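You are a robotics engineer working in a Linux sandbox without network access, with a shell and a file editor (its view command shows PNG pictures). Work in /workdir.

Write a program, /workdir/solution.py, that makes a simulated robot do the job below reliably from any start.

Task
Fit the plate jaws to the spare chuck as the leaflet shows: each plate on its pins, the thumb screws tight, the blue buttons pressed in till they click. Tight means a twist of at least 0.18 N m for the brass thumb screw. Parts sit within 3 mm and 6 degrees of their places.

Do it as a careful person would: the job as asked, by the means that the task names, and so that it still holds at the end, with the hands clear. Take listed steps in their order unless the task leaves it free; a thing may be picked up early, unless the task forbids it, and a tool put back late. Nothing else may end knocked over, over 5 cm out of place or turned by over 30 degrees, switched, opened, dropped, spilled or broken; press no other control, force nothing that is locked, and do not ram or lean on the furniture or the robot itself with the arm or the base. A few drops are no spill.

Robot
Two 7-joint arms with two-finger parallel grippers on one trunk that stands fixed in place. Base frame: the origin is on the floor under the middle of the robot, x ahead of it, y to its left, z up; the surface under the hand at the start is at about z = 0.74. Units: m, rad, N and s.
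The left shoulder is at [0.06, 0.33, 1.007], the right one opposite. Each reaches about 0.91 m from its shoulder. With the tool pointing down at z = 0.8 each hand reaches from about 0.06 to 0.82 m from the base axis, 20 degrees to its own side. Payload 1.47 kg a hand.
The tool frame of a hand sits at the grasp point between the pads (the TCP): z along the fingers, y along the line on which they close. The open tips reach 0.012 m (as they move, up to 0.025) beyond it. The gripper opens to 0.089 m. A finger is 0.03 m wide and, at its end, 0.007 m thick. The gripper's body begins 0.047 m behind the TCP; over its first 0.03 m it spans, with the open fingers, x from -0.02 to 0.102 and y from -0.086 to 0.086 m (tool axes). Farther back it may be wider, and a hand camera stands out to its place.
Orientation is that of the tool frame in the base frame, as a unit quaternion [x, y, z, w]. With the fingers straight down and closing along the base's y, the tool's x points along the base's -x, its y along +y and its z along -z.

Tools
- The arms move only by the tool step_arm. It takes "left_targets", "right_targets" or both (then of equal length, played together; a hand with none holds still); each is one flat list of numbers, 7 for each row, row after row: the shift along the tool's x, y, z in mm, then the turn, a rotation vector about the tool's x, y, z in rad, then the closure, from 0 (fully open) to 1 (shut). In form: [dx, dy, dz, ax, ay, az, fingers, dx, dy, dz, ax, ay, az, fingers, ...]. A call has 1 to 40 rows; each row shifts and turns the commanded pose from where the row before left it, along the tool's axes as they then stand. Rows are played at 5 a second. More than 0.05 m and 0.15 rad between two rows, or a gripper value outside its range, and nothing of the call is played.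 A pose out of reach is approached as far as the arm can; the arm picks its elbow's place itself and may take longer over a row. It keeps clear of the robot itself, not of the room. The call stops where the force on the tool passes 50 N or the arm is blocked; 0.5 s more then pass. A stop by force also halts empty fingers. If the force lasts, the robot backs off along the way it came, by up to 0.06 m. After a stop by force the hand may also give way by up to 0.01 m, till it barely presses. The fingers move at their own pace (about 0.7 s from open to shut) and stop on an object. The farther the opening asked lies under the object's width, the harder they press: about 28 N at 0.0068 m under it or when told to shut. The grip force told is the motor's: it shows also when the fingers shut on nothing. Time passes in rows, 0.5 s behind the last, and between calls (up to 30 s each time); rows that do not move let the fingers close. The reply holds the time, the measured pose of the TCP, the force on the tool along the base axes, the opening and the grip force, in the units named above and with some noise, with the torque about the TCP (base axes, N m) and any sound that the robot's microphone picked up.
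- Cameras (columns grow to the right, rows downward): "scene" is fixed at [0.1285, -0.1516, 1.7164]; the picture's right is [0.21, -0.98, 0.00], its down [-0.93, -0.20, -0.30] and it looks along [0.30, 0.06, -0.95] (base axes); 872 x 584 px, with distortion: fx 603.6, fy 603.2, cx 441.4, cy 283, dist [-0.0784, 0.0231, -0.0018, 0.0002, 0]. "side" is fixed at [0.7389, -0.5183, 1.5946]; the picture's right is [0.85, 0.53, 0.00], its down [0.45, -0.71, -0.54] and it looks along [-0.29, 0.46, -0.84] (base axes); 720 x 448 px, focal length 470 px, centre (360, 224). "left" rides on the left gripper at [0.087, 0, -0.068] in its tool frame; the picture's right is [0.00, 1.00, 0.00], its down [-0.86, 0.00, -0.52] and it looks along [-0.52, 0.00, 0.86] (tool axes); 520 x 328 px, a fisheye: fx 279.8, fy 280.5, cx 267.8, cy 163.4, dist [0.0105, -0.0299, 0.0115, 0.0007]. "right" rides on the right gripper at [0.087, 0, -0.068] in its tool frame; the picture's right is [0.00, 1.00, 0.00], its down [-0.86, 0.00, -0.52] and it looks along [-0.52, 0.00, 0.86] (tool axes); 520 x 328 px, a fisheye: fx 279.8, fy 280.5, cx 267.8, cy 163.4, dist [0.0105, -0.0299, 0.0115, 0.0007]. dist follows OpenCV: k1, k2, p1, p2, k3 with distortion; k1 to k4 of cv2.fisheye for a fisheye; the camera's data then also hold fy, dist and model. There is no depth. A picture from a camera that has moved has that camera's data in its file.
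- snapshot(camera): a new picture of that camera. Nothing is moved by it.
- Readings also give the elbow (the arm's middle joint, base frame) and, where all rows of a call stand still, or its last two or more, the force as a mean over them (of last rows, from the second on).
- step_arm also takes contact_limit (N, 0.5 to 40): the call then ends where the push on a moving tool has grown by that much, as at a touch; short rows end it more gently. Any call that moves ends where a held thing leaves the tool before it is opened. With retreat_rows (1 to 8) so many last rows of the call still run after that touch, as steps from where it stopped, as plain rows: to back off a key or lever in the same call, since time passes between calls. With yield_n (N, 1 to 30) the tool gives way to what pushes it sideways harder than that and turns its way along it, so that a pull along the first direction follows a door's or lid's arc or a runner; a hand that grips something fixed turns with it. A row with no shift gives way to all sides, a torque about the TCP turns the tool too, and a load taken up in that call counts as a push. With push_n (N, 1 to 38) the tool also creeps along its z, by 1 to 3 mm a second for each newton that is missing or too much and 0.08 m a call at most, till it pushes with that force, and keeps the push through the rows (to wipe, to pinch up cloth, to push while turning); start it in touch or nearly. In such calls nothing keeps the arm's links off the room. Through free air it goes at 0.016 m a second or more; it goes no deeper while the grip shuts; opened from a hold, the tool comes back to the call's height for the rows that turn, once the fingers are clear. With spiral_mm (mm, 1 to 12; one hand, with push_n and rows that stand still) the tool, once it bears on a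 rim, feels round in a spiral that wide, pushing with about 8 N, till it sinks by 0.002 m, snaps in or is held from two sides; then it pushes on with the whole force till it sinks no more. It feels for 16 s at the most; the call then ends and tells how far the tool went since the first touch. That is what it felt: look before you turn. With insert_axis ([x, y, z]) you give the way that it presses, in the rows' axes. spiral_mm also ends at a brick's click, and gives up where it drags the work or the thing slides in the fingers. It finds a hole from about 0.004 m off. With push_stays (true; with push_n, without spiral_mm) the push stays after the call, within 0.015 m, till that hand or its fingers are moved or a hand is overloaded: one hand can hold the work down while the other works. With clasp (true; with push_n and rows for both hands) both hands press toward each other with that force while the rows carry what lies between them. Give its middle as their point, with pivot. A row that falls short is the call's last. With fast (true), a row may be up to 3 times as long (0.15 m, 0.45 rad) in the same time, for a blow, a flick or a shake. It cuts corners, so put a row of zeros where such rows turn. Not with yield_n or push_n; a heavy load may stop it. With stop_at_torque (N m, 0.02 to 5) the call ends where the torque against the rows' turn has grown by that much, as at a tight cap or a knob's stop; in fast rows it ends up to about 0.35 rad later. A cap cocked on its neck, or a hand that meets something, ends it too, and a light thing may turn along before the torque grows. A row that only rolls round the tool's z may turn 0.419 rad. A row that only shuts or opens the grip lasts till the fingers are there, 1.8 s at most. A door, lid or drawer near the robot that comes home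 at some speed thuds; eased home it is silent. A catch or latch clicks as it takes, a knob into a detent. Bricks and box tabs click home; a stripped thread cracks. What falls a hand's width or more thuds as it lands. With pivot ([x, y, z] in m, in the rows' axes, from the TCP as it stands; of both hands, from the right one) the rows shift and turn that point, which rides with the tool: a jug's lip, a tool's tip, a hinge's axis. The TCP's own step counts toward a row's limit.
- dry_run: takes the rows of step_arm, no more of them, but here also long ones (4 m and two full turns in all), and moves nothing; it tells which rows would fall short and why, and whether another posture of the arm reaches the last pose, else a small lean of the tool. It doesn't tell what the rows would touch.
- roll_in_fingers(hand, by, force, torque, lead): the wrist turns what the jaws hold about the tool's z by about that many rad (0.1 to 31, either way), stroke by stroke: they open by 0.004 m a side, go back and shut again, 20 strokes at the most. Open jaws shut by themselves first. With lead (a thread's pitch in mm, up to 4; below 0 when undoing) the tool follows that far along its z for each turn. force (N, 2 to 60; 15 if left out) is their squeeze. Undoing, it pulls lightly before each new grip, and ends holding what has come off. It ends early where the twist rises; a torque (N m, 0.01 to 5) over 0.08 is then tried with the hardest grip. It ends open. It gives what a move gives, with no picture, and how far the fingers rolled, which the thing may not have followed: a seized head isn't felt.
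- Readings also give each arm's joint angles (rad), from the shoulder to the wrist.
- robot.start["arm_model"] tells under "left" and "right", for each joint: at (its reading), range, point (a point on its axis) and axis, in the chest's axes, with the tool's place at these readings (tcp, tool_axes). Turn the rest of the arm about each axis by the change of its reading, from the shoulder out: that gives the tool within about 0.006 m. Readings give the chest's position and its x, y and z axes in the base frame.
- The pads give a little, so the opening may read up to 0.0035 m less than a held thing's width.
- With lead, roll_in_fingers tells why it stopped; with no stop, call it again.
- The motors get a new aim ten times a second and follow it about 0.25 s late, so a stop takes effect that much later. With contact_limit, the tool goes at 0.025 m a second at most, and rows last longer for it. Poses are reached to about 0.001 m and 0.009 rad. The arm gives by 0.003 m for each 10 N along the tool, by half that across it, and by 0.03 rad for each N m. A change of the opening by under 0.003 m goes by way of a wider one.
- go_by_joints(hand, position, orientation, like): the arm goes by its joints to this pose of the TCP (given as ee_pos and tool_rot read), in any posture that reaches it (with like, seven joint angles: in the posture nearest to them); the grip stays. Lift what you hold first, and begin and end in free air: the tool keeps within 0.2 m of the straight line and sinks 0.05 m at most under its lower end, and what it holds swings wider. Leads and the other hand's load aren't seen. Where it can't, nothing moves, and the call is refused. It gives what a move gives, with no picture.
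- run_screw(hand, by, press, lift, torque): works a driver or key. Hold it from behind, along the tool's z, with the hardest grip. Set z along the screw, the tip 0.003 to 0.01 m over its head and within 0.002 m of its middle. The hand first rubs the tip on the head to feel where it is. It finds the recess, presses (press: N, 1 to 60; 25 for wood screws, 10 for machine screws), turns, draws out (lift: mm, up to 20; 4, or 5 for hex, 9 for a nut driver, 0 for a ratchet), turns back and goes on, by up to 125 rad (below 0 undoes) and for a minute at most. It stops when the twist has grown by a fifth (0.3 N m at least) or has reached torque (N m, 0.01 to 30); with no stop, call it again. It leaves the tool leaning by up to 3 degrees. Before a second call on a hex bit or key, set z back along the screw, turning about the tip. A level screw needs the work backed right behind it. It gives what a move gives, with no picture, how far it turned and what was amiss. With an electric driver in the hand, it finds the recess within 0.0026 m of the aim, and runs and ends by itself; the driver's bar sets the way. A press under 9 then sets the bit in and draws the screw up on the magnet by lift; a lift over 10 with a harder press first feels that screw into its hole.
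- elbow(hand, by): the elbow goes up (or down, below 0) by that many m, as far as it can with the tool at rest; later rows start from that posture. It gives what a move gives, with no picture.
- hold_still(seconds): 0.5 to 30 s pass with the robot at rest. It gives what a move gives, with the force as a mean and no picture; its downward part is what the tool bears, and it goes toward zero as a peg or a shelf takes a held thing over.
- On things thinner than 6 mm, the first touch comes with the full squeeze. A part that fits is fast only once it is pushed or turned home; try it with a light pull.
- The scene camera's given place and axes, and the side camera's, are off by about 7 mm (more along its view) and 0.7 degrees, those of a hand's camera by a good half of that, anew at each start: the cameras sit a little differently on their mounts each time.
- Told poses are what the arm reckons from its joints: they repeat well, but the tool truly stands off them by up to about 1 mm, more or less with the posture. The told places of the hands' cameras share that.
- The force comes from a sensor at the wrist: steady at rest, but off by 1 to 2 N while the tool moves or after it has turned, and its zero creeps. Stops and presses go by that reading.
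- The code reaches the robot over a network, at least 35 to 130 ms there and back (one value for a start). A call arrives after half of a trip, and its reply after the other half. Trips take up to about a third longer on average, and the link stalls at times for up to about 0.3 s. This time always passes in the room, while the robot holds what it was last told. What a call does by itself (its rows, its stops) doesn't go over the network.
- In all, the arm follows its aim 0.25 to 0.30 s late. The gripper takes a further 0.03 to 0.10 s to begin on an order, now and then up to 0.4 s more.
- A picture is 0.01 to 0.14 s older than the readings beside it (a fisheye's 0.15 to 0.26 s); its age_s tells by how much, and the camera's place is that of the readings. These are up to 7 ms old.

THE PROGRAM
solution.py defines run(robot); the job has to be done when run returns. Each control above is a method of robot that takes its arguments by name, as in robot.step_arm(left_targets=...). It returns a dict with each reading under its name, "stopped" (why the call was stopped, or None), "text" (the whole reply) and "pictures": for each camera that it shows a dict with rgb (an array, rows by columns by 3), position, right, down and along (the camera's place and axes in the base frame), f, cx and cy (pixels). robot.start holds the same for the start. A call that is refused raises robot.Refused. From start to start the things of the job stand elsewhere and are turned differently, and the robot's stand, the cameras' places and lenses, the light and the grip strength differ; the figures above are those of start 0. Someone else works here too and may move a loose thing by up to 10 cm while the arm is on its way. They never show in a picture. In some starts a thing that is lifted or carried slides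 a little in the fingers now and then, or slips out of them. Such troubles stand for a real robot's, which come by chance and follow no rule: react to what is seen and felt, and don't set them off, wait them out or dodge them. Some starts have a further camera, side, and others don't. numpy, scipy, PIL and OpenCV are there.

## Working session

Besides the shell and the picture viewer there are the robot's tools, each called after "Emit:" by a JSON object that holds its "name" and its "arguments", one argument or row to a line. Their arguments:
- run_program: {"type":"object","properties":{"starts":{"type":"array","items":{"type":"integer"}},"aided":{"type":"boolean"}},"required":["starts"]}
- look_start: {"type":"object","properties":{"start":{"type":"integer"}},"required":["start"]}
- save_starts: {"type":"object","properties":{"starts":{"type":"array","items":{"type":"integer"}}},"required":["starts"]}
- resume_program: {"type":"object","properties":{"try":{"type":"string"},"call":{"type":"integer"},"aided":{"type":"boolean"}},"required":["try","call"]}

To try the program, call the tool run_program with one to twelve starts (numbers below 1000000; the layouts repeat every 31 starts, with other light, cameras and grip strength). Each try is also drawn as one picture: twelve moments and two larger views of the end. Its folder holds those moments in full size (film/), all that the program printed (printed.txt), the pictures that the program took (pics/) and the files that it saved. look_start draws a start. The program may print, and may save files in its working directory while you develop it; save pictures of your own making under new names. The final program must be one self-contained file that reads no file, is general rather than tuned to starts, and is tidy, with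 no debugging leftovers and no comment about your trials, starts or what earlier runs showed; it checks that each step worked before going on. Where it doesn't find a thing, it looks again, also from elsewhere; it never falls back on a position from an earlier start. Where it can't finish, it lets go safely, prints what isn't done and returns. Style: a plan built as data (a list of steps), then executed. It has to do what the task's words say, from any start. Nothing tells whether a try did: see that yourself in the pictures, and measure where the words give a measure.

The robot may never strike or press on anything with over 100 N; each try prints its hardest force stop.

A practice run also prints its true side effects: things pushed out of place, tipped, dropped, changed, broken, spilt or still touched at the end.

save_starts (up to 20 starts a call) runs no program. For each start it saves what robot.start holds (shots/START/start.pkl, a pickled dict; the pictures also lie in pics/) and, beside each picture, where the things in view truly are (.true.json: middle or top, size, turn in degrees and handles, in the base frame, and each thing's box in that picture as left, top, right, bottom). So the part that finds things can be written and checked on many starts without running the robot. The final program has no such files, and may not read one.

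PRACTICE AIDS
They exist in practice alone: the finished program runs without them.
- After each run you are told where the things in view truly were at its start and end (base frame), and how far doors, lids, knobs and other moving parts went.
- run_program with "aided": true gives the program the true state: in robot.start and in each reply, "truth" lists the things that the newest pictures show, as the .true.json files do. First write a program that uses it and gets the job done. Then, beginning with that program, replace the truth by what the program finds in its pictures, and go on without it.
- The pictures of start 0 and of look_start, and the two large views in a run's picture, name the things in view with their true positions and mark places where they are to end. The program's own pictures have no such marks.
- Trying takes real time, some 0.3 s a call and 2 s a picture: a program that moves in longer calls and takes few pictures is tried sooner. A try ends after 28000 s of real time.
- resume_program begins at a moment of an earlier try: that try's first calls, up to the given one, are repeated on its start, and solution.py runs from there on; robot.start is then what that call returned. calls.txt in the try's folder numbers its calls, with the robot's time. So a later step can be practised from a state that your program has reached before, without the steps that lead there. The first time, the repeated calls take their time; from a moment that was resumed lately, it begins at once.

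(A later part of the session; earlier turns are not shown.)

```bash
cd /workdir; cat src/c_arm.py src/d_terrain.py
```

```text
# ---------------------------------------------------------------- the arms

SHOULDER_BERTH = 0.21


class Chain:
    """The kinematics of one arm, in the base frame."""

    def __init__(self, start, side):
        model, chest = start["arm_model"][side], np.array(start["chest position"])
        self.at, self.limits = np.array(model["at"]), np.array(model["range"])
        self.points, self.axes = np.array(model["point"]) + chest, unit(np.array(model["axis"]))
        self.tool = pose(model["tcp"] + chest, Rotation.from_matrix(np.transpose(model["tool_axes"])).as_matrix())
        self.sense = self.axes[0, 2]

    def forward(self, q):
        T, points, axes = np.eye(4), [], []
        for point, axis, angle in zip(self.points, self.axes, q - self.at):
            points.append(apply(T, point))
            axes.append(T[:3, :3] @ axis)
            R = turn(axis * angle)
            T = T @ pose(point - R @ point, R)
        return T @ self.tool, np.array(points), np.array(axes)

    def bearing(self, p):
        return np.arctan2(p[1] - self.points[0, 1], p[0] - self.points[0, 0])

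    def posture(self, T):
        """Joint angles for this pose with the elbow up, or None if they come near a limit."""
        bearing = self.bearing(T[:3, 3])
        q = np.array([self.sense * bearing, 0.2, 0, 1.9, 0, 1.1, self.sense * wrap(bearing - hand_yaw(T[:3, :3]))])
        free = [0, 1, 3, 4, 5, 6]
        for _ in range(18):
            now, points, axes = self.forward(q)
            miss = np.r_[T[:3, 3] - now[:3, 3], 0.3 * cv2.Rodrigues(T[:3, :3] @ now[:3, :3].T)[0][:, 0]]
            if np.linalg.norm(miss) < 0.5 * MM:
                easy = 0.65 < q[3] < 2.95 and abs(q[4]) < 1.7 and 0.25 < q[5] < 2.6 and abs(q[6]) < 2.7
                return q if easy and abs(q[1]) < 1.8 else None
            J = np.vstack([np.cross(axes, now[:3, 3] - points).T, 0.3 * axes.T])[:, free]
            step = np.linalg.solve(J.T @ J + 1e-4 * np.eye(6), J.T @ miss)
            q[free] += step * min(1, 0.4 / np.abs(step).max())
        return None


class Arm:
    """One arm with its hand and camera; takes and gives poses in the board frame."""

    def __init__(self, robot, side):
        self.robot, self.side = robot, side
        self.chain = Chain(robot.start, side)
        self.board = pose([0.5, 0, TABLE_HEIGHT])
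        self.closure = 0.0
        self.reply = robot.start
        self.aim = self.measured()
        picture = robot.start["pictures"][side]
        self.told_mount = inverse(self.chain.tool) @ pose(picture["position"], camera_axes(picture))
        self.mount = self.told_mount
        self.wood = np.zeros(2)
        self.postures, self.failed = {}, []

    def reading(self, name):
        return np.array(self.reply[f"{self.side}_{name}"])

    def measured(self):
        return pose(self.reading("ee_pos"), Rotation.from_quat(self.reading("tool_rot")).as_matrix())

    @property
    def pose(self):
        return inverse(self.board) @ self.measured()

    @property
    def gap(self):
        return float(self.reading("finger_gap"))

    @property
    def force(self):
        return self.board[:3, :3].T @ self.reading("ft_force")

    def heard(self, sound):
        return sound in str(self.reply.get("heard", ""))

    def bearing(self, p):
        """The direction from the shoulder to a place."""
        return self.chain.bearing(apply(self.board, p)) - np.arctan2(self.board[1, 0], self.board[0, 0])

    def posture(self, T):
        """The joint angles for about this pose, or None."""
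        T = self.board @ T
        key = tuple(np.round(T[:3] / [0.04, 0.04, 0.04, 20 * MM]).ravel())
        if key not in self.postures:
            self.postures[key] = self.chain.posture(T)
        return self.postures[key]

    def reaches(self, T):
        return self.posture(T) is not None

    def eased(self, T, nearest=-1.0):
        """The pose through which the hand comes to this one: not steep, not stretched, and with x no less than nearest."""
        out = (T[:3, 3] - apply(inverse(self.board), self.chain.points[0])) * [1, 1, 0]
        eased = shifted(upright(T) if -T[2, 2] < np.cos(35 * DEG) else T, -unit(out) * max(np.linalg.norm(out) - 0.62, 0))
        eased[0, 3] = max(eased[0, 3], nearest)
        return eased if self.reaches(eased) else T

    def can_work_at(self, T, terrain):
        """Whether the hand can come down to this pose, with the wrist and the forearm clear of the terrain."""
        twist = wrap(hand_yaw(T) - self.bearing(T[:3, 3]))
        if abs(twist) > 2.7 or not (self.reaches(T) and self.reaches(shifted(T, 70 * MM * UP))):
            return False
        forearm = np.linspace(*self.chain.forward(self.posture(T))[1][3:5], 6)
        ball = unit(np.array([[0, 0, -1], *np.c_[circle(8), -np.ones(8)], *np.c_[circle(8), np.zeros(8)]])) * 58 * MM
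        return (np.linalg.norm(forearm - self.chain.points[0] * [1, -1, 1], axis=1).min() > SHOULDER_BERTH
                and terrain.room(apply(inverse(self.board), forearm)[:, None] + ball).min() > 5 * MM)

    def distrust(self, poses):
        """For each pose, how many poses like it have failed."""
        return sum((np.linalg.norm(poses[..., :3, 3] - T[:3, 3], axis=-1) < 25 * MM)
                   & (np.sum(poses[..., :3, :3] * T[:3, :3], axis=(-1, -2)) > 1 + 2 * np.cos(18 * DEG)) for T in self.failed)

    def take(self, reply, kept=False):
        """Note a reply. Unless the aim is known to be kept, the tool's pose is the new aim."""
        self.reply = reply
        if reply["stopped"] or not kept:
            self.aim = self.measured()
        return reply

    def play(self, steps=(), rest=1, **options):
        """Send one row for each step: a base frame pose for the tool, or a closure for the fingers."""
        steps = list(steps) + [None] * rest
        for first in range(0, len(steps), 40):
            aim, closure, rows = self.aim, self.closure, []
            for step in steps[first:first + 40]:
                last, aim = aim, step if np.ndim(step) else aim
                closure = step if np.isscalar(step) else closure
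                change = inverse(last) @ aim
                rows += [*change[:3, 3] / MM, *turn_vector(change[:3, :3]), closure]
            reply = self.robot.step_arm(**{f"{self.side}_targets": [float(x) for x in rows]}, **options)
            self.aim, self.closure = aim, closure
            if self.take(reply, kept="push_n" not in options)["stopped"]:
                break
        return self.reply

    def way(self, start, goal, stride):
        """Poses along a straight line; the hand turns the way round that its last joint allows."""
        ends = []
        for T in (start, goal):
            bearing, yaw = self.chain.bearing(T[:3, 3]), hand_yaw(T[:3, :3])
            ends.append((bearing - wrap(bearing - yaw), turn(-yaw * UP) @ T[:3, :3]))
        (yaw0, lean0), (yaw1, lean1) = ends
        lean, shift = turn_vector(lean0.T @ lean1), goal[:3, 3] - start[:3, 3]
        count = max(np.linalg.norm(shift) / stride, np.hypot(yaw1 - yaw0, np.linalg.norm(lean)) / 0.13, 1)
        return [pose(start[:3, 3] + s * shift, turn((yaw0 + s * (yaw1 - yaw0)) * UP) @ lean0 @ turn(s * lean))
                for s in np.linspace(0, 1, int(np.ceil(count - 0.02)) + 1)[1:]]

    def aims(self, goals, stride):
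        aims = [self.aim]
        for goal in goals:
            if not np.allclose(aims[-1], self.board @ goal):
                aims += self.way(aims[-1], self.board @ goal, stride)
        return aims[1:]

    def move(self, *goals, stride=40 * MM, **options):
        return self.play(self.aims(goals, stride), **options)

    def glide(self, goals, stride):
        """Move through free air; gives whether the tool arrived. What it misses its aim by corrects the later moves."""
        if self.move(*goals, stride=stride)["stopped"]:
            raise Trouble(f"the {self.side} arm was {self.reply['stopped']}")
        off = inverse(self.aim) @ self.measured()
        miss = max(np.linalg.norm(off[:3, 3]) / MM, np.linalg.norm(turn_vector(off[:3, :3])) / (0.6 * DEG))
        share = 1.0 if miss > 1.4 else 0.5
        self.aim = self.aim @ pose(share * off[:3, 3], turn(share * turn_vector(off[:3, :3])))
        return miss < 5

    def fly(self, *goals, stride=40 * MM):
        if not (self.glide(goals, stride) or self.glide(goals[-1:], stride)):
            self.failed.append(goals[-1])
            raise Trouble(f"the {self.side} arm falls short of a pose")

    def feel(self, goal, force, stride=5 * MM):
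        """Move slowly until the tool is there or meets this force; gives how far it still is from there."""
        if "left the tool" in (self.move(goal, stride=stride, contact_limit=force)["stopped"] or ""):
            raise Trouble("the thing has slipped out of the fingers")
        return np.linalg.norm(self.pose[:3, 3] - goal[:3, 3])

    def swing(self, goal):
        """Go to a pose in free air by the joints, which also puts the elbow back up."""
        T = self.board @ goal
        q = self.chain.posture(T)
        if q is None:
            raise Trouble(f"the {self.side} arm cannot reach a pose")
        self.take(self.robot.go_by_joints(hand=self.side, position=T[:3, 3].tolist(), like=q.tolist(),
                                          orientation=Rotation.from_matrix(T[:3, :3]).as_quat().tolist()))

    @property
    def stray(self):
        """How far the upper arm has turned away from the posture with the elbow up."""
        return abs(self.reading("joint angles")[2])

    def set_gap(self, gap, now=True):
        self.closure = closure_for(gap)
        if now:
            self.play()

    def view_of(self, picture):
        axes = camera_axes(picture) @ self.told_mount[:3, :3].T
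        tool = inverse(self.board) @ pose(self.reading("ee_pos"), axes)
        view = View(picture, tool @ self.mount, tool)
        view.gap, view.wood = self.gap, self.wood
        return view

    def look(self):
        return self.view_of(self.robot.snapshot(camera=self.side)["pictures"][self.side])

    def looking_at(self, target, yaw, tilt, distance):
        """Tool pose that puts the target in the middle of the picture."""
        R = hand_turn(yaw, tilt)
        return pose(target - R @ apply(self.told_mount, [0, 0, distance]), R)

    def calibrate(self, views):
        """Fit the camera's seat on the hand and the board's pose to the holes in several views."""
        for view in views:
            score, found = find_pattern(view, KIT_HOLES, turned=2, moved=40 * MM)
            if score >= 5:
                view.camera = inverse(found) @ view.camera
        for within, least in ((7 * MM, 2), (4 * MM, 2), (3 * MM, 3), (1.5 * MM, 3)):
            matches = [view.match(KIT_HOLES, within) for view in views]
            if sum(len(kept) >= 4 for kept, _ in matches) < least:
                raise Trouble(f"the {self.side} camera shows too few holes")

            def tools(x):
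                return [shifted(inverse(nudge(x[6:12])) @ view.tool, own * MM)
                        for view, own in zip(views, x[12:].reshape(-1, 3))]

            def misses(x):
                mount = self.mount @ nudge(x[:6])
                return np.concatenate([(view.project(KIT_HOLES[kept, :3], tool @ mount) - pixels).ravel()
                                       for view, tool, (kept, pixels) in zip(views, tools(x), matches)]
                                      + [x[:6] * 0.01, x[9:11] * 0.2, x[12:] * 0.4,
                                         [0.5 * (x[8] + (self.board[2, 3] - TABLE_HEIGHT) / MM)]])

            x = least_squares(misses, np.zeros(12 + 3 * len(views)), loss="soft_l1", f_scale=0.3).x
            self.mount, self.board = self.mount @ nudge(x[:6]), self.board @ nudge(x[6:12])
            for view, tool in zip(views, tools(x)):
                view.tool, view.camera = inverse(nudge(x[6:12])) @ view.tool, tool @ self.mount
        self.wood = np.median(np.hstack([wood_hues(view) for view in views]), axis=1) + self.wood
        for view in views:
            view.tool, view.wood = view.camera @ inverse(self.mount), self.wood


def closure_for(gap):
    return float(np.clip(1 - gap / FULL_GAP, 0, 1))


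def camera_axes(picture):
    return Rotation.from_matrix(np.transpose([picture["right"], picture["down"], picture["along"]])).as_matrix()


# ---------------------------------------------------------------- what stands on the table

class Terrain:
    """The height of whatever stands on the table, on a grid of 1 mm; all counts as solid down to the table."""
    CORNER, SHAPE = (-0.36, -0.62), (900, 1240)
    MARGINS = in_mm(1, 2, 3, 5, 8)

    def __init__(self, heights=None):
        self.heights = np.zeros(self.SHAPE, np.float32) if heights is None else heights.copy()
        self.holes = RACK_HOLES
        self.grown = None

    @classmethod
    def cells(cls, points):
        return np.stack([np.clip((points[..., k] - cls.CORNER[k]) / MM + 0.5, 0, cls.SHAPE[k] - 1).astype(np.int32)
                         for k in (0, 1)], axis=-1)

    def height(self, points):
        cells = self.cells(points)
        return self.heights[cells[..., 0], cells[..., 1]]

    def add(self, points, top=None):
        """Stand a solid on the table: the hull of these points, as high as the highest."""
        cells = self.cells(points)
        (x0, y0), (x1, y1) = cells.min(axis=0), cells.max(axis=0) + 1
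        mask = np.zeros((x1 - x0, y1 - y0), np.uint8)
        cv2.fillConvexPoly(mask, cv2.convexHull((cells - [x0, y0])[:, ::-1].astype(np.int32)), 1)
        area = self.heights[x0:x1, y0:y1]
        np.maximum(area, mask * (points[:, 2].max() if top is None else top), out=area)
        self.grown = None

    def lift(self, heights):
        np.maximum(self.heights, heights, out=self.heights, casting="unsafe")
        self.grown = None

    def add_part(self, part):
        for rings in part.slices():
            for pair in zip(rings, rings[1:]):
                self.add(np.vstack(pair))

    def add_plate(self, plate, berth=0.0):
        outline = apply(plate, PLATE_OUTLINE)
        for strip in np.array_split(outline[np.argsort(outline[:, 2])], 1 + int(np.ptp(outline[:, 2]) / (4 * MM))):
            higher = outline[outline[:, 2] >= strip[0, 2]]
            self.add((higher[:, None, :2] + circle(8) * berth).reshape(-1, 2), strip[-1, 2])

    def add_chuck(self, chuck, jaws=JAWS):
        self.add(chuck[:2, 3] + circle(32) * CHUCK_RADIUS, CHUCK_TOP)
        for seat in (seat_of(chuck, jaw) for jaw in jaws):
            self.add(apply(seat, JAW_OUTLINE), JAW_TOP)
            for pin in holes_of(seat)[1:3]:
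                self.add(pin[:2] + circle(8) * pin[3], JAW_TOP + PIN_HEIGHT)

    def overhangs(self, points):
        """Whether a jaw or a plate on it would stop these low points on their way straight up."""
        return points[:, 2].min() < CHUCK_TOP - 10 * MM and self.height(points[:, None, :2] + circle(8) * 3 * MM).max() > 70 * MM

    def room(self, points):
        """The widest margin that each point keeps sideways, and a part of it upwards; 0 if none."""
        if self.grown is None:
            discs = [cv2.getStructuringElement(cv2.MORPH_ELLIPSE, (2 * round(margin / MM) + 1,) * 2) for margin in self.MARGINS]
            self.grown = [cv2.dilate(self.heights, disc).ravel() + np.float32(0.4 * (margin + MM))
                          for disc, margin in zip(discs, self.MARGINS)]
        cells = self.cells(points)
        cells, z = cells[..., 0] * self.SHAPE[1] + cells[..., 1], points[..., 2]
        room = np.full(z.shape, self.MARGINS[-1])
        near = z <= self.grown[-1][cells]
        cells, z = cells[near], z[near]
        room[near] = np.r_[0, self.MARGINS][sum(z > grown[cells] for grown in self.grown)]
        return room

    def clearance(self, poses, points):
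        """For each pose of the hand, the widest margin that all these points of it keep."""
        poses, points = poses.astype(np.float32), np.c_[points, np.ones(len(points))].astype(np.float32)
        return np.concatenate([self.room(np.moveaxis(some[:, :3] @ points.T, 1, 2)).min(axis=1)
                               for some in np.array_split(poses, 1 + len(poses) * len(points) // 50000)])


def bare_board():
    """The board with its racks; beyond the table's near edge a slope keeps the hands off the robot's stand."""
    terrain = Terrain()
    terrain.lift(0.8 * (TABLE_EDGE - 20 * MM - Terrain.CORNER[0] - np.arange(Terrain.SHAPE[0]) * MM)[:, None])
    for x0, x1, y0, y1, top in BLOCKS:
        terrain.add(np.array([[x, y, top] for x, y in product((x0, x1), (y0, y1))]))
    return terrain


def add_cloths(terrain, views):
    """Add the cores of large coloured things round the board, as far up as all views agree on them."""
    step, masks = 3, []
    xs, ys = (corner + np.arange(0, size, step) * MM for corner, size in zip(Terrain.CORNER, Terrain.SHAPE))
    grid = np.stack(np.meshgrid(xs, ys, indexing="ij"), axis=-1)
    beside = (terrain.height(grid) == 0) & (grid[..., 0] > TABLE_EDGE) & (np.abs(grid[..., 1]) > 0.27)
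    for view in views:
        yellow, red = view.hues()
        masks.append(((np.abs(red + 0.12) > 0.3) | (yellow < -0.6)).astype(np.float32))
    for z in np.arange(4, 41, 6) * MM:
        points, seen, plain = np.c_[grid[beside], np.full(beside.sum(), z)], 0, 0
        for view, mask in zip(views, masks):
            pixels = view.project(points)
            shown = view.inside(pixels) & (sample(view.fingers(), pixels) == 0)
            shown &= np.linalg.norm(points[:, :2] - view.eye[:2], axis=1) < view.eye[2]
            seen, plain = seen + shown, plain + shown * (1 - sample(mask, pixels))
        solid = np.zeros(beside.shape, np.uint8)
        solid[beside] = (seen > 0) & (plain < 0.5 + 0.1 * seen)
        solid = cv2.erode(solid, cv2.getStructuringElement(cv2.MORPH_ELLIPSE, (9, 9)))
        for outline in cv2.findContours(solid, cv2.RETR_EXTERNAL, cv2.CHAIN_APPROX_SIMPLE)[0]:
            corners = grid[outline[:, 0, 1], outline[:, 0, 0]]
            terrain.add((corners[:, None] + circle(8) * 6 * MM).reshape(-1, 2), max(z, 20 * MM) + 2 * MM)


def add_leaflet(terrain, views):
    """Add the leaning leaflet: it lies in the plane where the views of its coloured drawings meet."""
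    eyes, rays, labels = [], [], []
    for index, view in enumerate(views):
        for label, kind in enumerate((SCREW, BUTTON)):
            _, _, stats, centres = cv2.connectedComponentsWithStats((view.tint(kind) > 0.35).astype(np.uint8))
            own = view.ray(centres[1:][(stats[1:, 4] >= 6) & (stats[1:, 4] < 250)])
            eyes += [view.eye] * len(own)
            rays += list(own)
            labels += [(index, label)] * len(own)
    eyes, rays, labels = np.array(eyes), np.array(rays), np.array(labels)

    def meetings(foot, slope, within):
        normal = np.array([1, -slope, -LEAFLET_LEAN])
        points = eyes + rays * ((foot - eyes @ normal) / np.maximum(rays @ normal, 0.05))[:, None]
        kept = np.flatnonzero((points[:, 2] > 40 * MM) & (points[:, 2] < LEAFLET_HEIGHT) & (rays @ normal > 0.05))
        pairs = kept[cKDTree(np.c_[points[kept], labels[kept, 1]]).query_pairs(within, output_type="ndarray")]
        pairs = pairs[labels[pairs[:, 0], 0] != labels[pairs[:, 1], 0]]
        return points, pairs

    def score(plane):
        points, pairs = meetings(*plane, 4 * MM)
        return np.sum(1 - np.linalg.norm(points[pairs[:, 0]] - points[pairs[:, 1]], axis=1) / (4 * MM))

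    best = max(product(np.arange(0.17, 0.36, 0.005), np.arange(-0.3, 0.31, 0.03)), key=score)
    best = max(product(best[0] + np.arange(-4, 5) * MM, best[1] + np.arange(-3, 4) * 0.01), key=score)
    (foot, slope), ends = (BLOCKS[0, 1] + 20 * MM, 0), (-1, 1)
    if score(best) > 40:
        (foot, slope), (points, pairs) = best, meetings(*best, 2.5 * MM)
        drawings = points[np.unique(pairs)]
        first = np.quantile(drawings[:, 1] + slope * (drawings[:, 0] - foot), 0.02) - 29 * MM
        ends = (first, first + LEAFLET_WIDTH)
    x, y = np.indices(Terrain.SHAPE) * MM + np.reshape(Terrain.CORNER, (2, 1, 1))
    along = y + slope * (x - foot)
    terrain.lift(np.clip((x - foot - slope * y + 3 * MM) / LEAFLET_LEAN, 0, LEAFLET_HEIGHT)
                 * ((along > ends[0]) & (along < ends[1])))
```

```bash
cd /workdir; cat src/e_parts.py src/f_plates.py
```

```text
# ---------------------------------------------------------------- finding screws and buttons

OUTLINE_NORMALS = circle(48)[:25]
SPOKES = 32


def off_outline(sections, centres, axes, eyes, rays):
    """By how much each ray passes outside the part's outline; poses along the first axis, rays along the second."""
    end_on = axes @ rays.T
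    side_on = np.sqrt(np.maximum(1 - end_on ** 2, 1e-8))
    offsets = eyes - centres[:, None]
    offsets = offsets - (offsets * rays).sum(axis=-1, keepdims=True) * rays
    along = (offsets * axes[:, None]).sum(axis=-1) / side_on
    beside = np.sqrt(np.maximum((offsets ** 2).sum(axis=-1) - along ** 2, 0))
    cos, sin = OUTLINE_NORMALS.T
    lengthwise = side_on[..., None] * cos
    round_about = np.sqrt(1 - lengthwise ** 2)
    reach = along[..., None] * cos + beside[..., None] * sin
    return np.min([(reach - np.maximum(t0 * lengthwise + r0 * round_about, t1 * lengthwise + r1 * round_about)).max(axis=-1)
                   for t0, t1, r0, r1 in sections], axis=0)


def coloured(kind):
    """The sections that have the part's colour: all but the steel shank."""
    return kind.looks, *kind.sections[1:-1]


def outlines(kind):
    """The outlines that show as edges: of the coloured body, and of either face of the head."""
    t0, t1, r0, r1 = kind.looks
    return coloured(kind), [(t0, t0, r0, r0)], [(t1, t1, r1, r1)]


def edges_in(view, part, which, within=None, held=False):
    """Edge points near one of the part's outlines, or else where its colour ends: eye, ray, weight, which."""
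    kind, sections = part.kind, outlines(part.kind)[which]
    middle = part.at(sections[0][0]) if which else part.centre
    sight = middle - view.eye
    pixel_size = np.linalg.norm(sight) / view.focal[0]
    radii = np.arange(3 * MM, kind.radius + 9 * MM, pixel_size / 3)
    spokes = circle(SPOKES) @ across(unit(sight))
    points = middle + spokes[:, None] * radii[:, None]
    pixels = view.project(points)
    colours = cv2.remap(view.rgb.astype(np.float32), *pixels.astype(np.float32).transpose(2, 0, 1), cv2.INTER_CUBIC)
    steps = np.linalg.norm(cv2.GaussianBlur(np.gradient(colours, axis=1), (0, 0), 1.5, sigmaY=0.01), axis=2) * 3
    tint, index = sample(view.tint(kind), pixels), np.arange(len(radii))
    beyond = tint[:, np.minimum(index + 6, index[-1])]
    before = np.max([tint[:, np.maximum(index - back, 0)] for back in (3, 6, 9)], axis=0)
    likely = np.sqrt(steps) * (beyond if which else 1 - beyond)
    if within:
        rays = unit(points[:, ::6] - view.eye).reshape(-1, 3)
        off = off_outline(sections, part.centre[None], part.axis[None], view.eye, rays).reshape(len(spokes), -1)
        off = np.array([np.interp(radii, radii[::6], row, right=1) for row in off])
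        likely *= (0.4 + 0.6 * before) * np.exp(-0.5 * (off / within) ** 2)
    else:
        likely *= before
    likely[:, 1:-1] *= (steps[:, 1:-1] >= steps[:, :-2]) & (steps[:, 1:-1] >= steps[:, 2:])
    likely[:, [0, -1]] = 0
    rows, best = np.arange(len(spokes)), likely.argmax(axis=1)
    ends, pixels = points[rows, best], pixels[rows, best]
    keep = (likely[rows, best] > 1.1) & view.inside(pixels) & (held | (sample(view.fingers(), pixels) == 0))
    rays = unit(ends - view.eye)
    if which:
        keep &= off_outline(coloured(kind), part.centre[None], part.axis[None], view.eye, rays)[0] < -3 * pixel_size
    trust = ramp(likely[rows, best], 0, 3) / (0.2 * MM + 0.3 * pixel_size)
    return np.c_[np.tile(view.eye, (len(rays), 1)), rays, trust, np.full(len(rays), which)][keep]


def fit_outline(kind, centres, axes, edges, rounds=8, firm=(0.02, 0.02, 0.3)):
    """Fit several poses to the edges at once; firm holds them near their start (per mm aside and up, per rad)."""
    def moved(x):
        return centres + x[:, :3] * MM, unit(axes + (x[:, None, 3:] @ sideways)[:, 0] * 0.1)

    def misses(x):
        poses = moved(x)
        return np.hstack([off_outline(sections, *poses, own[:, :3], own[:, 3:6]) * own[:, 6]
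                          for sections, own in groups if len(own)])

    groups = [(sections, edges[edges[:, 7] == which]) for which, sections in enumerate(outlines(kind))]
    sideways, x = across(axes), np.zeros((len(axes), 5))
    stiffness = np.repeat([firm[0], firm[1], firm[2] * 0.1], [2, 1, 2]) ** 2
    for scale in np.geomspace(3, 1, rounds):
        miss = misses(x)
        J = np.stack([(misses(x + step) - miss) / 0.1 for step in 0.1 * np.eye(5)], axis=-1)
        weighted = np.swapaxes(J / (1 + (miss / scale) ** 2)[..., None], 1, 2)
        normal = weighted @ J + np.diag(stiffness + 0.3)
        x -= np.clip(np.linalg.solve(normal, weighted @ miss[..., None] + (stiffness * x)[..., None])[..., 0], -3, 3)
    return *moved(x), 1 / (1 + misses(x) ** 2)


def shank_shown(views, part):
    """How clearly a steel shank shows where this pose puts it, from 0 up."""
    t0, t1, radius, _ = part.kind.sections[-1]
    contrasts = []
    for view in views:
        line = np.array([part.at(t) for t in np.linspace(t0 + 2 * MM, t1 - MM, 6)])
        rays = unit(line - view.eye)
        behind = rays[0] @ part.axis > 0
        shown = off_outline(coloured(part.kind), part.centre[None], part.axis[None], view.eye, rays)[0] > MM
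        sideways = unit(np.cross(rays, part.axis))
        pixels = view.project(line[:, None] + sideways[:, None] * (np.array([-2, -0.6, 0, 0.6, 2]) * radius)[:, None])
        keep = (shown | ~behind) & view.inside(pixels).all(axis=1) & (sample(view.fingers(), pixels).max(axis=1) == 0)
        colours = np.stack([np.log(sample(view.gray, pixels) + 10), *(2 * sample(hue, pixels) for hue in view.hues())], -1)
        steps = np.linalg.norm(colours[:, 1:4, None] - colours[:, None, [0, 4]], axis=-1).min(axis=2).max(axis=1)
        contrasts += list((np.minimum(steps, 0.6) - sample(view.tint(part.kind), pixels[:, 2]) * 0.3 - 0.2)[keep])
    return np.sum(contrasts) / (len(contrasts) + 6)


def rest_gap(part, ground):
    """How far the part floats over what it rests on; below 0, how far it sinks in."""
    rings = part.slices(5)
    in_hole = np.linalg.norm(ground.holes[:, :2] - part.at(part.kind.tip)[:2], axis=1).min() < 4 * MM
    points = (rings[:-1] if in_hole and part.lean < 25 * DEG else rings).reshape(-1, 3)
    gaps = points[:, 2:] - ground.height(points[:, None, :2] + circle(8) * 3 * MM)
    return float(np.clip(0, gaps.min(), gaps.max(axis=1).min()))


def refine(views, part, held=False, **options):
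    """Fit a pose to the edges near its outlines; gives the part and the share of its outline that edges bear out."""
    for within in (2.5 * MM, 1.5 * MM):
        edges = np.vstack([edges_in(view, part, which, within, held) for view in views
                           for which in (0, 1 if (part.centre - view.eye) @ part.axis > 0 else 2)])
        if len(edges) < 12:
            return part, 0.0
        edges = edges[np.argsort(edges[:, 7], kind="stable")]
        centres, axes, agreement = fit_outline(part.kind, part.centre[None], part.axis[None], edges, 5, **options)
        part = Part(part.kind, centres[0], axes[0])
    return part, agreement[0] @ np.where(edges[:, 7] == 0, 1, 0.4) / (SPOKES * len(views))


def fit_part(views, kind, centre, ground):
    """The pose that best explains the colour patch at this place, and how well it does."""
    rough = Part(kind, centre, -UP)
    edges = np.vstack([edges_in(view, rough, 0) for view in views])
    if len(edges) < 24:
        return rough, 0.0
    axes = unit(np.vstack([-UP, np.c_[circle(5), -np.ones(5)], np.c_[circle(8)[:4], np.zeros(4)]]))
    centres, axes, agreement = fit_outline(kind, np.tile(centre, (len(axes), 1)), axes, edges[::1 + len(edges) // 130])
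    order, starts = np.argsort(-agreement.mean(axis=1)), []
    for k in order:
        if (agreement[k].mean() > agreement[order[0]].mean() - 0.12 and len(starts) < 2
                and all(abs(axes[k] @ other.axis) < 0.96 for other in starts)):
            starts.append(Part(kind, centres[k], axes[k]))
    fits = [(*refine(views, Part(kind, start.centre, sense * start.axis)), 0) for start in starts for sense in (1, -1)]
    fits += [(*refine(views, Part(kind, starts[0].centre, axis), firm=(0.02, 0.02, 1000)), 0.04) for axis in (UP, -UP)]

    def merit(fit):
        part, share, bonus = fit
        floating = np.clip(abs(rest_gap(part, ground)) - 1.5 * MM, 0, 6 * MM)
        return share + bonus + 0.5 * shank_shown(views, part) - 40 * floating

    return max(fits, key=merit)[:2]


def showing(views, part, ground):
    """The views that have a free sight of the part's head."""
    def free(view):
        pixel = view.project(part.centre)
        sight = part.centre + np.linspace(15 * MM, 120 * MM, 22)[:, None] * unit(view.eye - part.centre)
        return (view.inside(pixel, 8) and sample(view.fingers(), pixel[None])[0] == 0
                and np.all(sight[:, 2] > ground.height(sight)))

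    return [view for view in views if free(view)]


def borne_out(views, part, within=3 * MM):
    """The part as these views show it, if it is still about where it was; else None."""
    seen, share = refine(views, part, firm=(0.1, 5, 8))
    still = np.linalg.norm(seen.centre - part.centre) < within and angle_between(seen.axis, part.axis) < 14 * DEG
    return seen if still and share > 0.3 else None


def find_parts(views, kind, ground, places, known):
    """The parts of this kind, other than the known ones, that two or more views show near these places."""
    def explain(part):
        for view, row in zip(views, votes):
            sight = part.centre - view.eye
            row[np.linalg.norm(np.cross(unit(places - view.eye), sight), axis=1) < kind.radius + 4 * MM] = 0

    votes = np.array([view.votes(kind, places) for view in views])
    keep = votes.sum(axis=0) > 0.9
    votes, places, found = votes[:, keep], places[keep], []
    for part in known:
        explain(part)
    while votes.size and votes.sum(axis=0).max() > 0.9:
        best = votes.sum(axis=0).argmax()
        rough = Part(kind, places[best], -UP)
        voters = [view for view, vote in zip(views, votes[:, best]) if vote > 0.25]
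        dazzled = [view for view in showing(views, rough, ground)
                   if view not in voters and sample(view.gray, view.project(rough.centre[None]))[0] > 205]
        part, share = fit_part(voters + dazzled, kind, rough.centre, ground) if len(voters) > 1 else (rough, 0)
        good = share + 0.25 * np.sort(votes[:, best])[-3:].mean() > 0.62 and abs(rest_gap(part, ground)) < 8 * MM
        votes[:, np.linalg.norm(places - rough.centre, axis=1) < 12 * MM] = 0
        if good and all(np.linalg.norm(part.centre - other.centre) > 15 * MM for other in known + found):
            part.axis = next((axis for axis in (UP, -UP) if angle_between(part.axis, axis) < 4 * DEG), part.axis)
            found.append(part)
            explain(part)
    return found


def places_over(ground, low, high):
    """Places on a grid between two corners where the middle of a head could be."""
    grid = np.stack(np.meshgrid(*(np.arange(a, b, 4 * MM) for a, b in zip(low, high))), axis=-1).reshape(-1, 2)
    return np.vstack([np.c_[grid, ground.height(grid) + lift] for lift in np.arange(6, 36, 5.5) * MM])


# ---------------------------------------------------------------- finding plates

def fit_plate(views, guess, within=4 * MM, firm=0.0):
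    """The pose of the plate whose holes show near this guess, or None; firm holds its height and tilt."""
    for within in (within, 1.5 * MM):
        matches = [(view, *view.match(holes_of(guess), within, guess[:3, :3])) for view in views]
        matches = [match for match in matches if len(match[1]) >= 2]
        shown = {hole for _, kept, _ in matches for hole in kept}
        if len(shown) < 3 or not shown & {3, 4}:
            return None

        def misses(x):
            holes = holes_of(guess @ nudge(x))[:, :3]
            return np.concatenate([(view.project(holes[kept]) - pixels).ravel() for view, kept, pixels in matches]
                                  + [x[2:5] * (firm + np.array([0, 0.01, 0.01]))])

        fit = least_squares(misses, np.zeros(6), loss="soft_l1", f_scale=0.3)
        guess = guess @ nudge(fit.x)
    return guess if np.quantile(np.abs(fit.fun), 0.7) < 1.0 else None


def plate_guesses(view):
    """Level poses that put a plate's holes on dots of the picture."""
    guesses = []
    for height in in_mm(12, 22, 30, 42, 60, 82):
        dots = view.hit(view.dots(), height)
        tree = cKDTree(dots)
        for i, j in tree.query_pairs(29 * MM):
            middle, along = (dots[i] + dots[j]) / 2, dots[j] - dots[i]
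            if np.linalg.norm(along) > 22 * MM and tree.query(middle)[0] < 2 * MM:
                for side in (-1, 1):
                    guess = pose(middle, turn((np.arctan2(along[1], along[0]) + side * np.pi / 2) * UP))
                    misses = tree.query(holes_of(guess)[:, :3])[0]
                    if misses[3:].min() < 7 * MM:
                        guesses.append((np.minimum(misses, 7 * MM).sum(), guess, view))
    return guesses


def find_plates(views, ground):
    found = []
    for _, guess, view in sorted((guess for view in views for guess in plate_guesses(view)), key=lambda g: g[0]):
        sight = unit(guess[:3, 3] - view.eye)
        if all(np.linalg.norm(np.cross(sight, plate[:3, 3] - view.eye)) > 15 * MM for plate in found):
            plate = fit_plate([view], guess, 7 * MM)
            if plate is not None and plate[2, 2] > 0.7 and -10 * MM < plate[2, 3] < 120 * MM:
                better = fit_plate(views, plate, 5 * MM)
                plate = plate if better is None else better
                if np.quantile(apply(plate, PLATE_OUTLINE)[:, 2] - ground.height(apply(plate, PLATE_OUTLINE)), 0.15) > 3 * MM:
                    found.append(plate)
    return found


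def shows_top(view, plate):
    """Whether this face of a plate has the two dark grooves; its underside has none."""
    angles, aside = np.linspace(-35, 35, 30)[:, None] * DEG, np.linspace(-3, 3, 25) * MM
    depths = []
    for radii in np.add.outer(PLATE_GROOVES, aside):
        points = np.stack(np.broadcast_arrays(radii * np.cos(angles) - JAW_RADIUS, radii * np.sin(angles), 0), axis=-1)
        pixels = view.project(apply(plate, points))
        gray = sample(view.gray, pixels)[view.inside(pixels).all(axis=1) & (sample(view.fingers(), pixels).max(axis=1) == 0)]
        depths += list(1 - gray[:, 8:17].min(axis=1) / (np.minimum(gray[:, :6].max(axis=1), gray[:, -6:].max(axis=1)) + 1))
    return np.median(depths or 0) > 0.055


def register(view, holes):
    """Correct a view's poses by the known holes that it shows; gives how many those are."""
    for within in (3 * MM, 1.5 * MM):
        kept, pixels = view.match(holes, within)
        if len(kept) < 2:
            return 0

        def change(x):
            about = pose(view.tool[:3, 3])
            return about @ nudge(x) @ inverse(about)

        def misses(x):
            return np.r_[(view.project(holes[kept, :3], change(x) @ view.camera) - pixels).ravel(), x[:3] * 0.15, x[3:] * 0.06]

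        correction = change(least_squares(misses, np.zeros(6), loss="soft_l1", f_scale=0.3).x)
        view.camera, view.tool = correction @ view.camera, correction @ view.tool
    return len(kept)
```

```bash
cd /workdir; cat src/g_grips.py
```

```text
# ---------------------------------------------------------------- choosing how to hold a part

BENDS = np.arange(-170, 181, 10) * DEG
OFFSETS = np.array([[x, 0, -depth] for x, depth in
                    product(range(-16, 17, 4), (-9.5, -7.7, -5.5, -3.5, -1.5, 0.5, 2, 3.5, 5.5))]) * MM
STEEPEST = 70 * DEG
FINGER_PLAY = 9 * MM


def skin(rings, step):
    """Points on the sides of a body, given the corners of its cross sections."""
    def between(a, b):
        return np.linspace(a, b, int(np.linalg.norm(b - a, axis=-1).max() / step) + 2)

    return np.vstack([between(ring[k - 1], ring[k]) for pair in zip(rings, rings[1:])
                      for ring in between(*pair) for k in range(len(ring))])


def box_rings(*sections):
    """Cross sections along the tool's z, each given as z, x from, x to and half its width in mm."""
    return np.array([[[x0, -y, z], [x1, -y, z], [x1, y, z], [x0, y, z]] for z, x0, x1, y in sections]) * MM


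HAND_BODY = np.vstack([skin(rings, 9 * MM) for rings in (
    box_rings((-43, 0, 0, 54), (-43, -24, 24, 54), (-75, -28, 28, 54), (-100, -39, 39, 48), (-215, -46, 46, 46)),
    box_rings((-80, -35, -35, 20), (-80, -60, -35, 20), (-122, -60, -35, 20)),
    box_rings((-62, 90, 94, 30), (-73, 25, 100, 30), (-86, 25, 106, 30), (-125, 25, 80, 30)))])


@cache
def hand_points(narrow, wide):
    """A few points on the finger tips, and points on the whole hand, as the fingers move between two openings."""
    rings = finger_rings(narrow)
    rings[:, 2:] = finger_rings(wide)[:, 2:]
    face = rings[0].copy()
    face[2:] = rings[0, 1::-1]
    tips, fingers = skin([face, rings[0]], 4 * MM), np.vstack([skin(rings[:4], 4 * MM), skin(rings[3:], 7 * MM)])
    tips, fingers = (np.unique(np.vstack([points, points * [1, -1, 1]]).round(6), axis=0) for points in (tips, fingers))
    return tips[::3], np.vstack([tips, fingers, HAND_BODY])


def way_out(poses):
    """The steepest way out from round a part: square to the line on which the fingers close."""
    closing = poses[..., :3, 1]
    return unit(UP - closing * closing[..., 2:])


def room_score(margins):
    return np.where(margins > 0, np.interp(margins, Terrain.MARGINS, (-6, -3, -1.5, -0.5, 0)), -np.inf)


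@dataclass(eq=False)
class Holds:
    """Ways to pinch a part, in the tool's frame: its axis by bend; its centre and a score by bend and offset."""
    width: float
    axes: np.ndarray
    centres: np.ndarray
    firmness: np.ndarray

    @classmethod
    def pinching(cls, kind, width, axes, along, contacts, doubt=0):
        """The holds at a place along the axis; contacts are the points round it that the pads could touch."""
        reach = tip_reach(width)
        middles = OFFSETS + reach * UP
        touched = middles[:, None] + contacts[:, None]
        inside = np.minimum(PAD_HALF_WIDTH - np.abs(touched[..., 0]), reach - touched[..., 2])
        surfaces = np.array([Part(kind, -along * axis, axis).slices().reshape(-1, 3) for axis in axes])
        too_wide = np.where(np.abs(surfaces[..., 1]) > width / 2 + 0.5 * MM, surfaces[..., 2], np.inf).min(axis=1)
        usable = (inside.max(axis=-1) > 2.5 * MM) & (too_wide[:, None] + OFFSETS[:, 2] > MM)
        firmness = np.where(usable, 8 * np.sqrt(ramp(inside, 0, 4 * MM).mean(axis=-1)) - 8 - doubt, -np.inf)
        return cls(width, axes, middles - along * axes[:, None], firmness)

    @classmethod
    def only(cls, held, width):
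        return cls(width, held.axis[None], held.centre[None, None], np.zeros((1, 1)))

    def poses(self, part):
        """The poses of the hand, by bend, offset and roll about the part's axis."""
        def frames(sides, axes):
            sides, axes = np.broadcast_arrays(sides, axes)
            return np.stack([np.cross(sides, axes), sides, axes], axis=-1)

        level = unit(np.cross(UP, part.axis) + [0, 1e-6, 0])
        rolled = frames(circle(24) @ [level, np.cross(part.axis, level)], part.axis)
        turns = rolled @ np.swapaxes(frames(across(self.axes)[:, 0], self.axes), 1, 2)[:, None, None]
        poses = np.tile(np.eye(4), (*self.firmness.shape, len(rolled), 1, 1))
        poses[..., :3, :3] = turns
        poses[..., :3, 3] = part.centre - (turns @ self.centres[:, :, None, :, None])[..., 0]
        return poses


@cache
def holds_for(kind):
    """A part is held across its head; in tight places also across its shank or by the faces of its head."""
    (t0, t1, radius, _), (s0, s1, thin, _) = kind.sections[0], kind.sections[-1]
    bent, line = np.c_[np.sin(BENDS), 0 * BENDS, np.cos(BENDS)], np.linspace(-0.45, 0.45, 9)[:, None]
    ring = np.insert(circle(12), 1, 0, axis=1) * 0.85 * radius
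    return (Holds.pinching(kind, 2 * radius, bent, 0, bent[:, None] * line * (t1 - t0)),
            Holds.pinching(kind, 2 * thin, bent, (s0 + s1) / 2, bent[:, None] * line * (s1 - s0), 2),
            Holds.pinching(kind, t1 - t0, np.array([[0, 1.0, 0], [0, -1.0, 0]]), 0, np.array([ring, ring]), 1))


class Grips:
    """The scored poses of one hand round a part. The costly checks are made only for those that would be chosen."""

    def __init__(self, arm, terrain, part, holds):
        self.arm, self.terrain, self.poses = arm, terrain, holds.poses(part)
        tips, self.body = hand_points(holds.width, holds.width + FINGER_PLAY)
        tilts, rolls = np.arccos(np.clip(-self.poses[..., 2, 2], -1, 1)), np.abs(self.poses[..., 2, 1])
        twists = wrap(hand_yaw(self.poses) - arm.bearing(part.centre))
        self.ease = -(tilts / (60 * DEG)) ** 2 - (tilts / (55 * DEG)) ** 6 - 3 * rolls - 0.02 * twists ** 2
        self.ease -= 4 * arm.distrust(self.poses)
        self.scores = np.full(tilts.shape, -np.inf)
        some = (tilts < STEEPEST) & (rolls < 0.75) & (self.poses[..., 2, 0] > -0.66) & np.isfinite(holds.firmness)[..., None]
        self.scores[some] = self.ease[some] + room_score(terrain.clearance(self.poses[some], tips))
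        self.checked = set()

    def check(self, bend, offset):
        """Check the best roll for this hold; gives its pose if that had been done before."""
        roll = self.scores[bend, offset].argmax()
        if (bend, roll) in self.checked:
            return self.poses[bend, offset, roll]
        self.checked.add((bend, roll))
        some = np.flatnonzero(np.isfinite(self.scores[bend, :, roll]))
        poses = self.poses[bend, some, roll]
        margins = self.terrain.clearance(poses, self.body)
        for back in in_mm(8, 20, 40) if abs(poses[0, 2, 1]) > 0.02 else ():
            margins = np.minimum(margins, self.terrain.clearance(shifted(poses, back * way_out(poses)), self.body))
        if margins.any() and not self.arm.can_work_at(poses[margins.argmax()], self.terrain):
            margins = 0 * margins
        self.scores[bend, some, roll] = self.ease[bend, some, roll] + room_score(margins)
        return None


def best_hold(values, least, *ends):
    """The hold that scores best with its grips at each end: the score and the poses, or None under the least score."""
    while True:
        totals = values + sum(grips.scores.max(axis=2) for grips in ends)
        best = np.unravel_index(totals.argmax(), totals.shape)
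        if totals[best] <= least:
            return None
        poses = [grips.check(*best) for grips in ends]
        if all(T is not None for T in poses):
            return totals[best], *poses


def set_down(kind, place, axis):
    """A part with this axis just over a flat place."""
    return Part(kind, place + (MM - Part(kind, np.zeros(3), axis).slices()[..., 2].min()) * UP, axis)


@dataclass
class Move:
    risk: float
    arm: Arm
    part: Part
    grip: np.ndarray
    width: float
    target: Part
    rest: Part


class Router:
    """Finds the least risky way for a part to a hole. On the way it may be set down at stops, to be gripped anew."""
    LEAST, EASY, MOST = 3.0, 8.5, 70.0
    # At the racks' edges, where a steep hand has room: x, y and the direction of the part's tip.
    FLAT_PLACES = ((89, -232, 90), (-21, -249, 90), (-73, -249, 90), (-110, -161, 0), (-110, -213, 0), (89, -138, -90))

    def __init__(self, arms, terrain, goal):
        self.arms, self.terrain, self.goal, self.known = arms, terrain, goal, {}
        kind = goal.kind

        def crowding(place, reach):
            around = place[:2] + np.vstack([circle(32) * r for r in np.arange(0, reach, 3 * MM)])
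            return np.mean(terrain.height(around) > place[2] + MM)

        holes = SCREW_RACK if kind is SCREW else RACK_HOLES
        holes = sorted((hole for hole in holes if not crowding(hole, 18 * MM)), key=lambda hole: crowding(hole, 70 * MM))
        stands, beds, tops = [standing(kind, hole, 0.6 * (kind.tip - kind.shoulder)) for hole in holes], [], []
        for x, y, heading in self.FLAT_PLACES:
            place = np.array([x * MM, y * MM, (SCREW_RACK if x > 30 else BUTTON_RACK)[0, 2]])
            tip = turn(heading * DEG * UP)[:, 0]
            if not crowding(place + 8 * MM * tip, 24 * MM):
                bed, top = set_down(kind, place, tip), set_down(kind, place + 5 * MM * tip, UP)
                beds.append((bed, bed, set_down(kind, place - 3 * MM * tip, unit(tip + 0.47 * UP))))
                tops.append((top, top))
        # A stop is the pose in which the part comes to rest, then the poses in which it may be let go.
        self.stops = [(stand, stand) for stand in stands], beds, tops

    def remembered(self, make, *key):
            self.known[key] = make(*key)

    def move(self, part, target, most):
        """The best single move under this risk; the head's sides and the first arm are preferred."""
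        best, bend = None, 21 * DEG if target is self.goal else np.pi
        for holds, arm in product(holds_for(part.kind)[:1 if target.lean < 45 * DEG else None], self.arms):
            values = np.where(holds.axes[:, 2:] >= np.cos(bend), holds.firmness, -np.inf) - self.LEAST
            ends = [self.remembered(Grips, arm, self.terrain, part, holds)] if values.max() > -most else []
            if ends and best_hold(values, -most, *ends):
                found = best_hold(values, -most, *ends, self.remembered(Grips, arm, self.terrain, target, holds))
                if found:
                    best, most = Move(-found[0], arm, part, found[1], holds.width, target, target), -found[0] - 2.5
        return best

    def route(self, part, levels=3, direct=True):
        """The first move of the best way by so many levels of stops, with the risk of the whole way; or None."""
        best = self.move(part, self.goal, self.MOST) if direct else None
        for level, stops in enumerate(self.stops[:levels]):
            tried = 0
            for rest, *targets in stops:
                if tried == 2 or (best and best.risk < (2 * level + 2) * self.LEAST + 1):
                    break
                onward = self.remembered(self.route, rest, level, level == 0)
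                for target in targets[:1 if part.lean < 120 * DEG else 2] if onward else ():
                    move = self.move(part, target, (best.risk - 1 if best else self.MOST) - onward.risk)
                    if move:
                        best = replace(move, risk=move.risk + onward.risk, rest=rest)
                tried += bool(onward and best)
        return best


# ---------------------------------------------------------------- choosing how to hold a plate

def plate_grip(offset, tilt, side):
    """The tool's pose in a plate's frame: the fingers across it, with their lowest corners just over its underside."""
    reach = tip_reach(PLATE_WIDTH) * np.cos(tilt) + PAD_HALF_WIDTH * np.sin(tilt)
    return pose([PLATE_MIDDLE, offset, reach + 2 * MM - PLATE_THICKNESS], hand_turn(side * 90 * DEG, tilt))


PLATE_OPENING = PLATE_WIDTH + FINGER_PLAY
PLATE_GRIPS = np.array([plate_grip(offset, tilt * DEG, side)
                        for tilt, offset, side in product((0, 20, 40), in_mm(0, 10, -10, 20, -20), (1, -1))])
# The plain grips are good for setting a plate on its pins; the others only get it out of tight places.
PLAIN_GRIPS = PLATE_GRIPS[:6]


def awkwardness(grips):
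    return np.abs(grips[..., 1, 3]) / (7 * MM) + 5 * grips[..., 2, 0]


def plate_load(grip):
    return apply(inverse(grip), PLATE_BODY)


def middle_of(plate):
    return apply(plate, [PLATE_MIDDLE, 0, 0])


def free_rest(arm, plate, grip, terrain):
    """A rest, other than where the plate lies, on which this hand has room to lay it; or None."""
    body = np.vstack([plate_load(grip), hand_points(PLATE_WIDTH, PLATE_OPENING)[1]])
    roomy = PLATE_RESTS[terrain.clearance(shifted(PLATE_RESTS @ grip, 4 * MM * UP), body) > 2 * MM]
    return next((rest for rest in roomy if np.linalg.norm(middle_of(rest) - middle_of(plate)) > 30 * MM
                 and arm.can_work_at(rest @ grip, terrain)), None)


def slides(plate, arms, terrain, floor):
    """Level shifts of a plate that run into nothing on the floor, the best first; each with whether a grip fits after it."""
    middle = middle_of(plate)
    flat = pose([*middle[:2], BOARD_TOP + PLATE_THICKNESS], turn(np.arctan2(plate[1, 0], plate[0, 0]) * UP))
    grips = flat @ pose([-PLATE_MIDDLE, 0, 2 * MM]) @ PLATE_GRIPS
    unease = 0.3 * awkwardness(PLATE_GRIPS) + 20 * np.array([not any(arm.reaches(T) for arm in arms) for T in grips])
    hands = np.array([apply(T, hand_points(PLATE_WIDTH, PLATE_OPENING)[1][::2]) for T in grips])
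    rim = apply(plate, PLATE_OUTLINE - (PLATE_THICKNESS - 2.5 * MM) * UP)
    rim += 2 * MM * unit(middle - rim) * [1, 1, 0]
    rim, found = rim[rim[:, 2] > floor.height(rim)], []
    for heading in np.c_[circle(24), np.zeros(24)]:
        for length in range(4, 101, 4):
            shift = heading * length * MM
            if np.any(rim[:, 2] < floor.height(rim + shift)) or floor.height(middle + shift - [20 * MM, 0, 0]) < 5 * MM:
                break
            if length % 8 == 4 and length > 4:
                rooms = terrain.room(hands + shift)
                costs = np.sqrt(np.sum(rooms < 5 * MM, axis=1)) + 10 * np.any(rooms < 2 * MM, axis=1) + unease
                found.append((costs.min() + length / 80, shift, costs.min() < 10))
    return [slide[1:] for slide in sorted(found, key=lambda slide: slide[0])]
```

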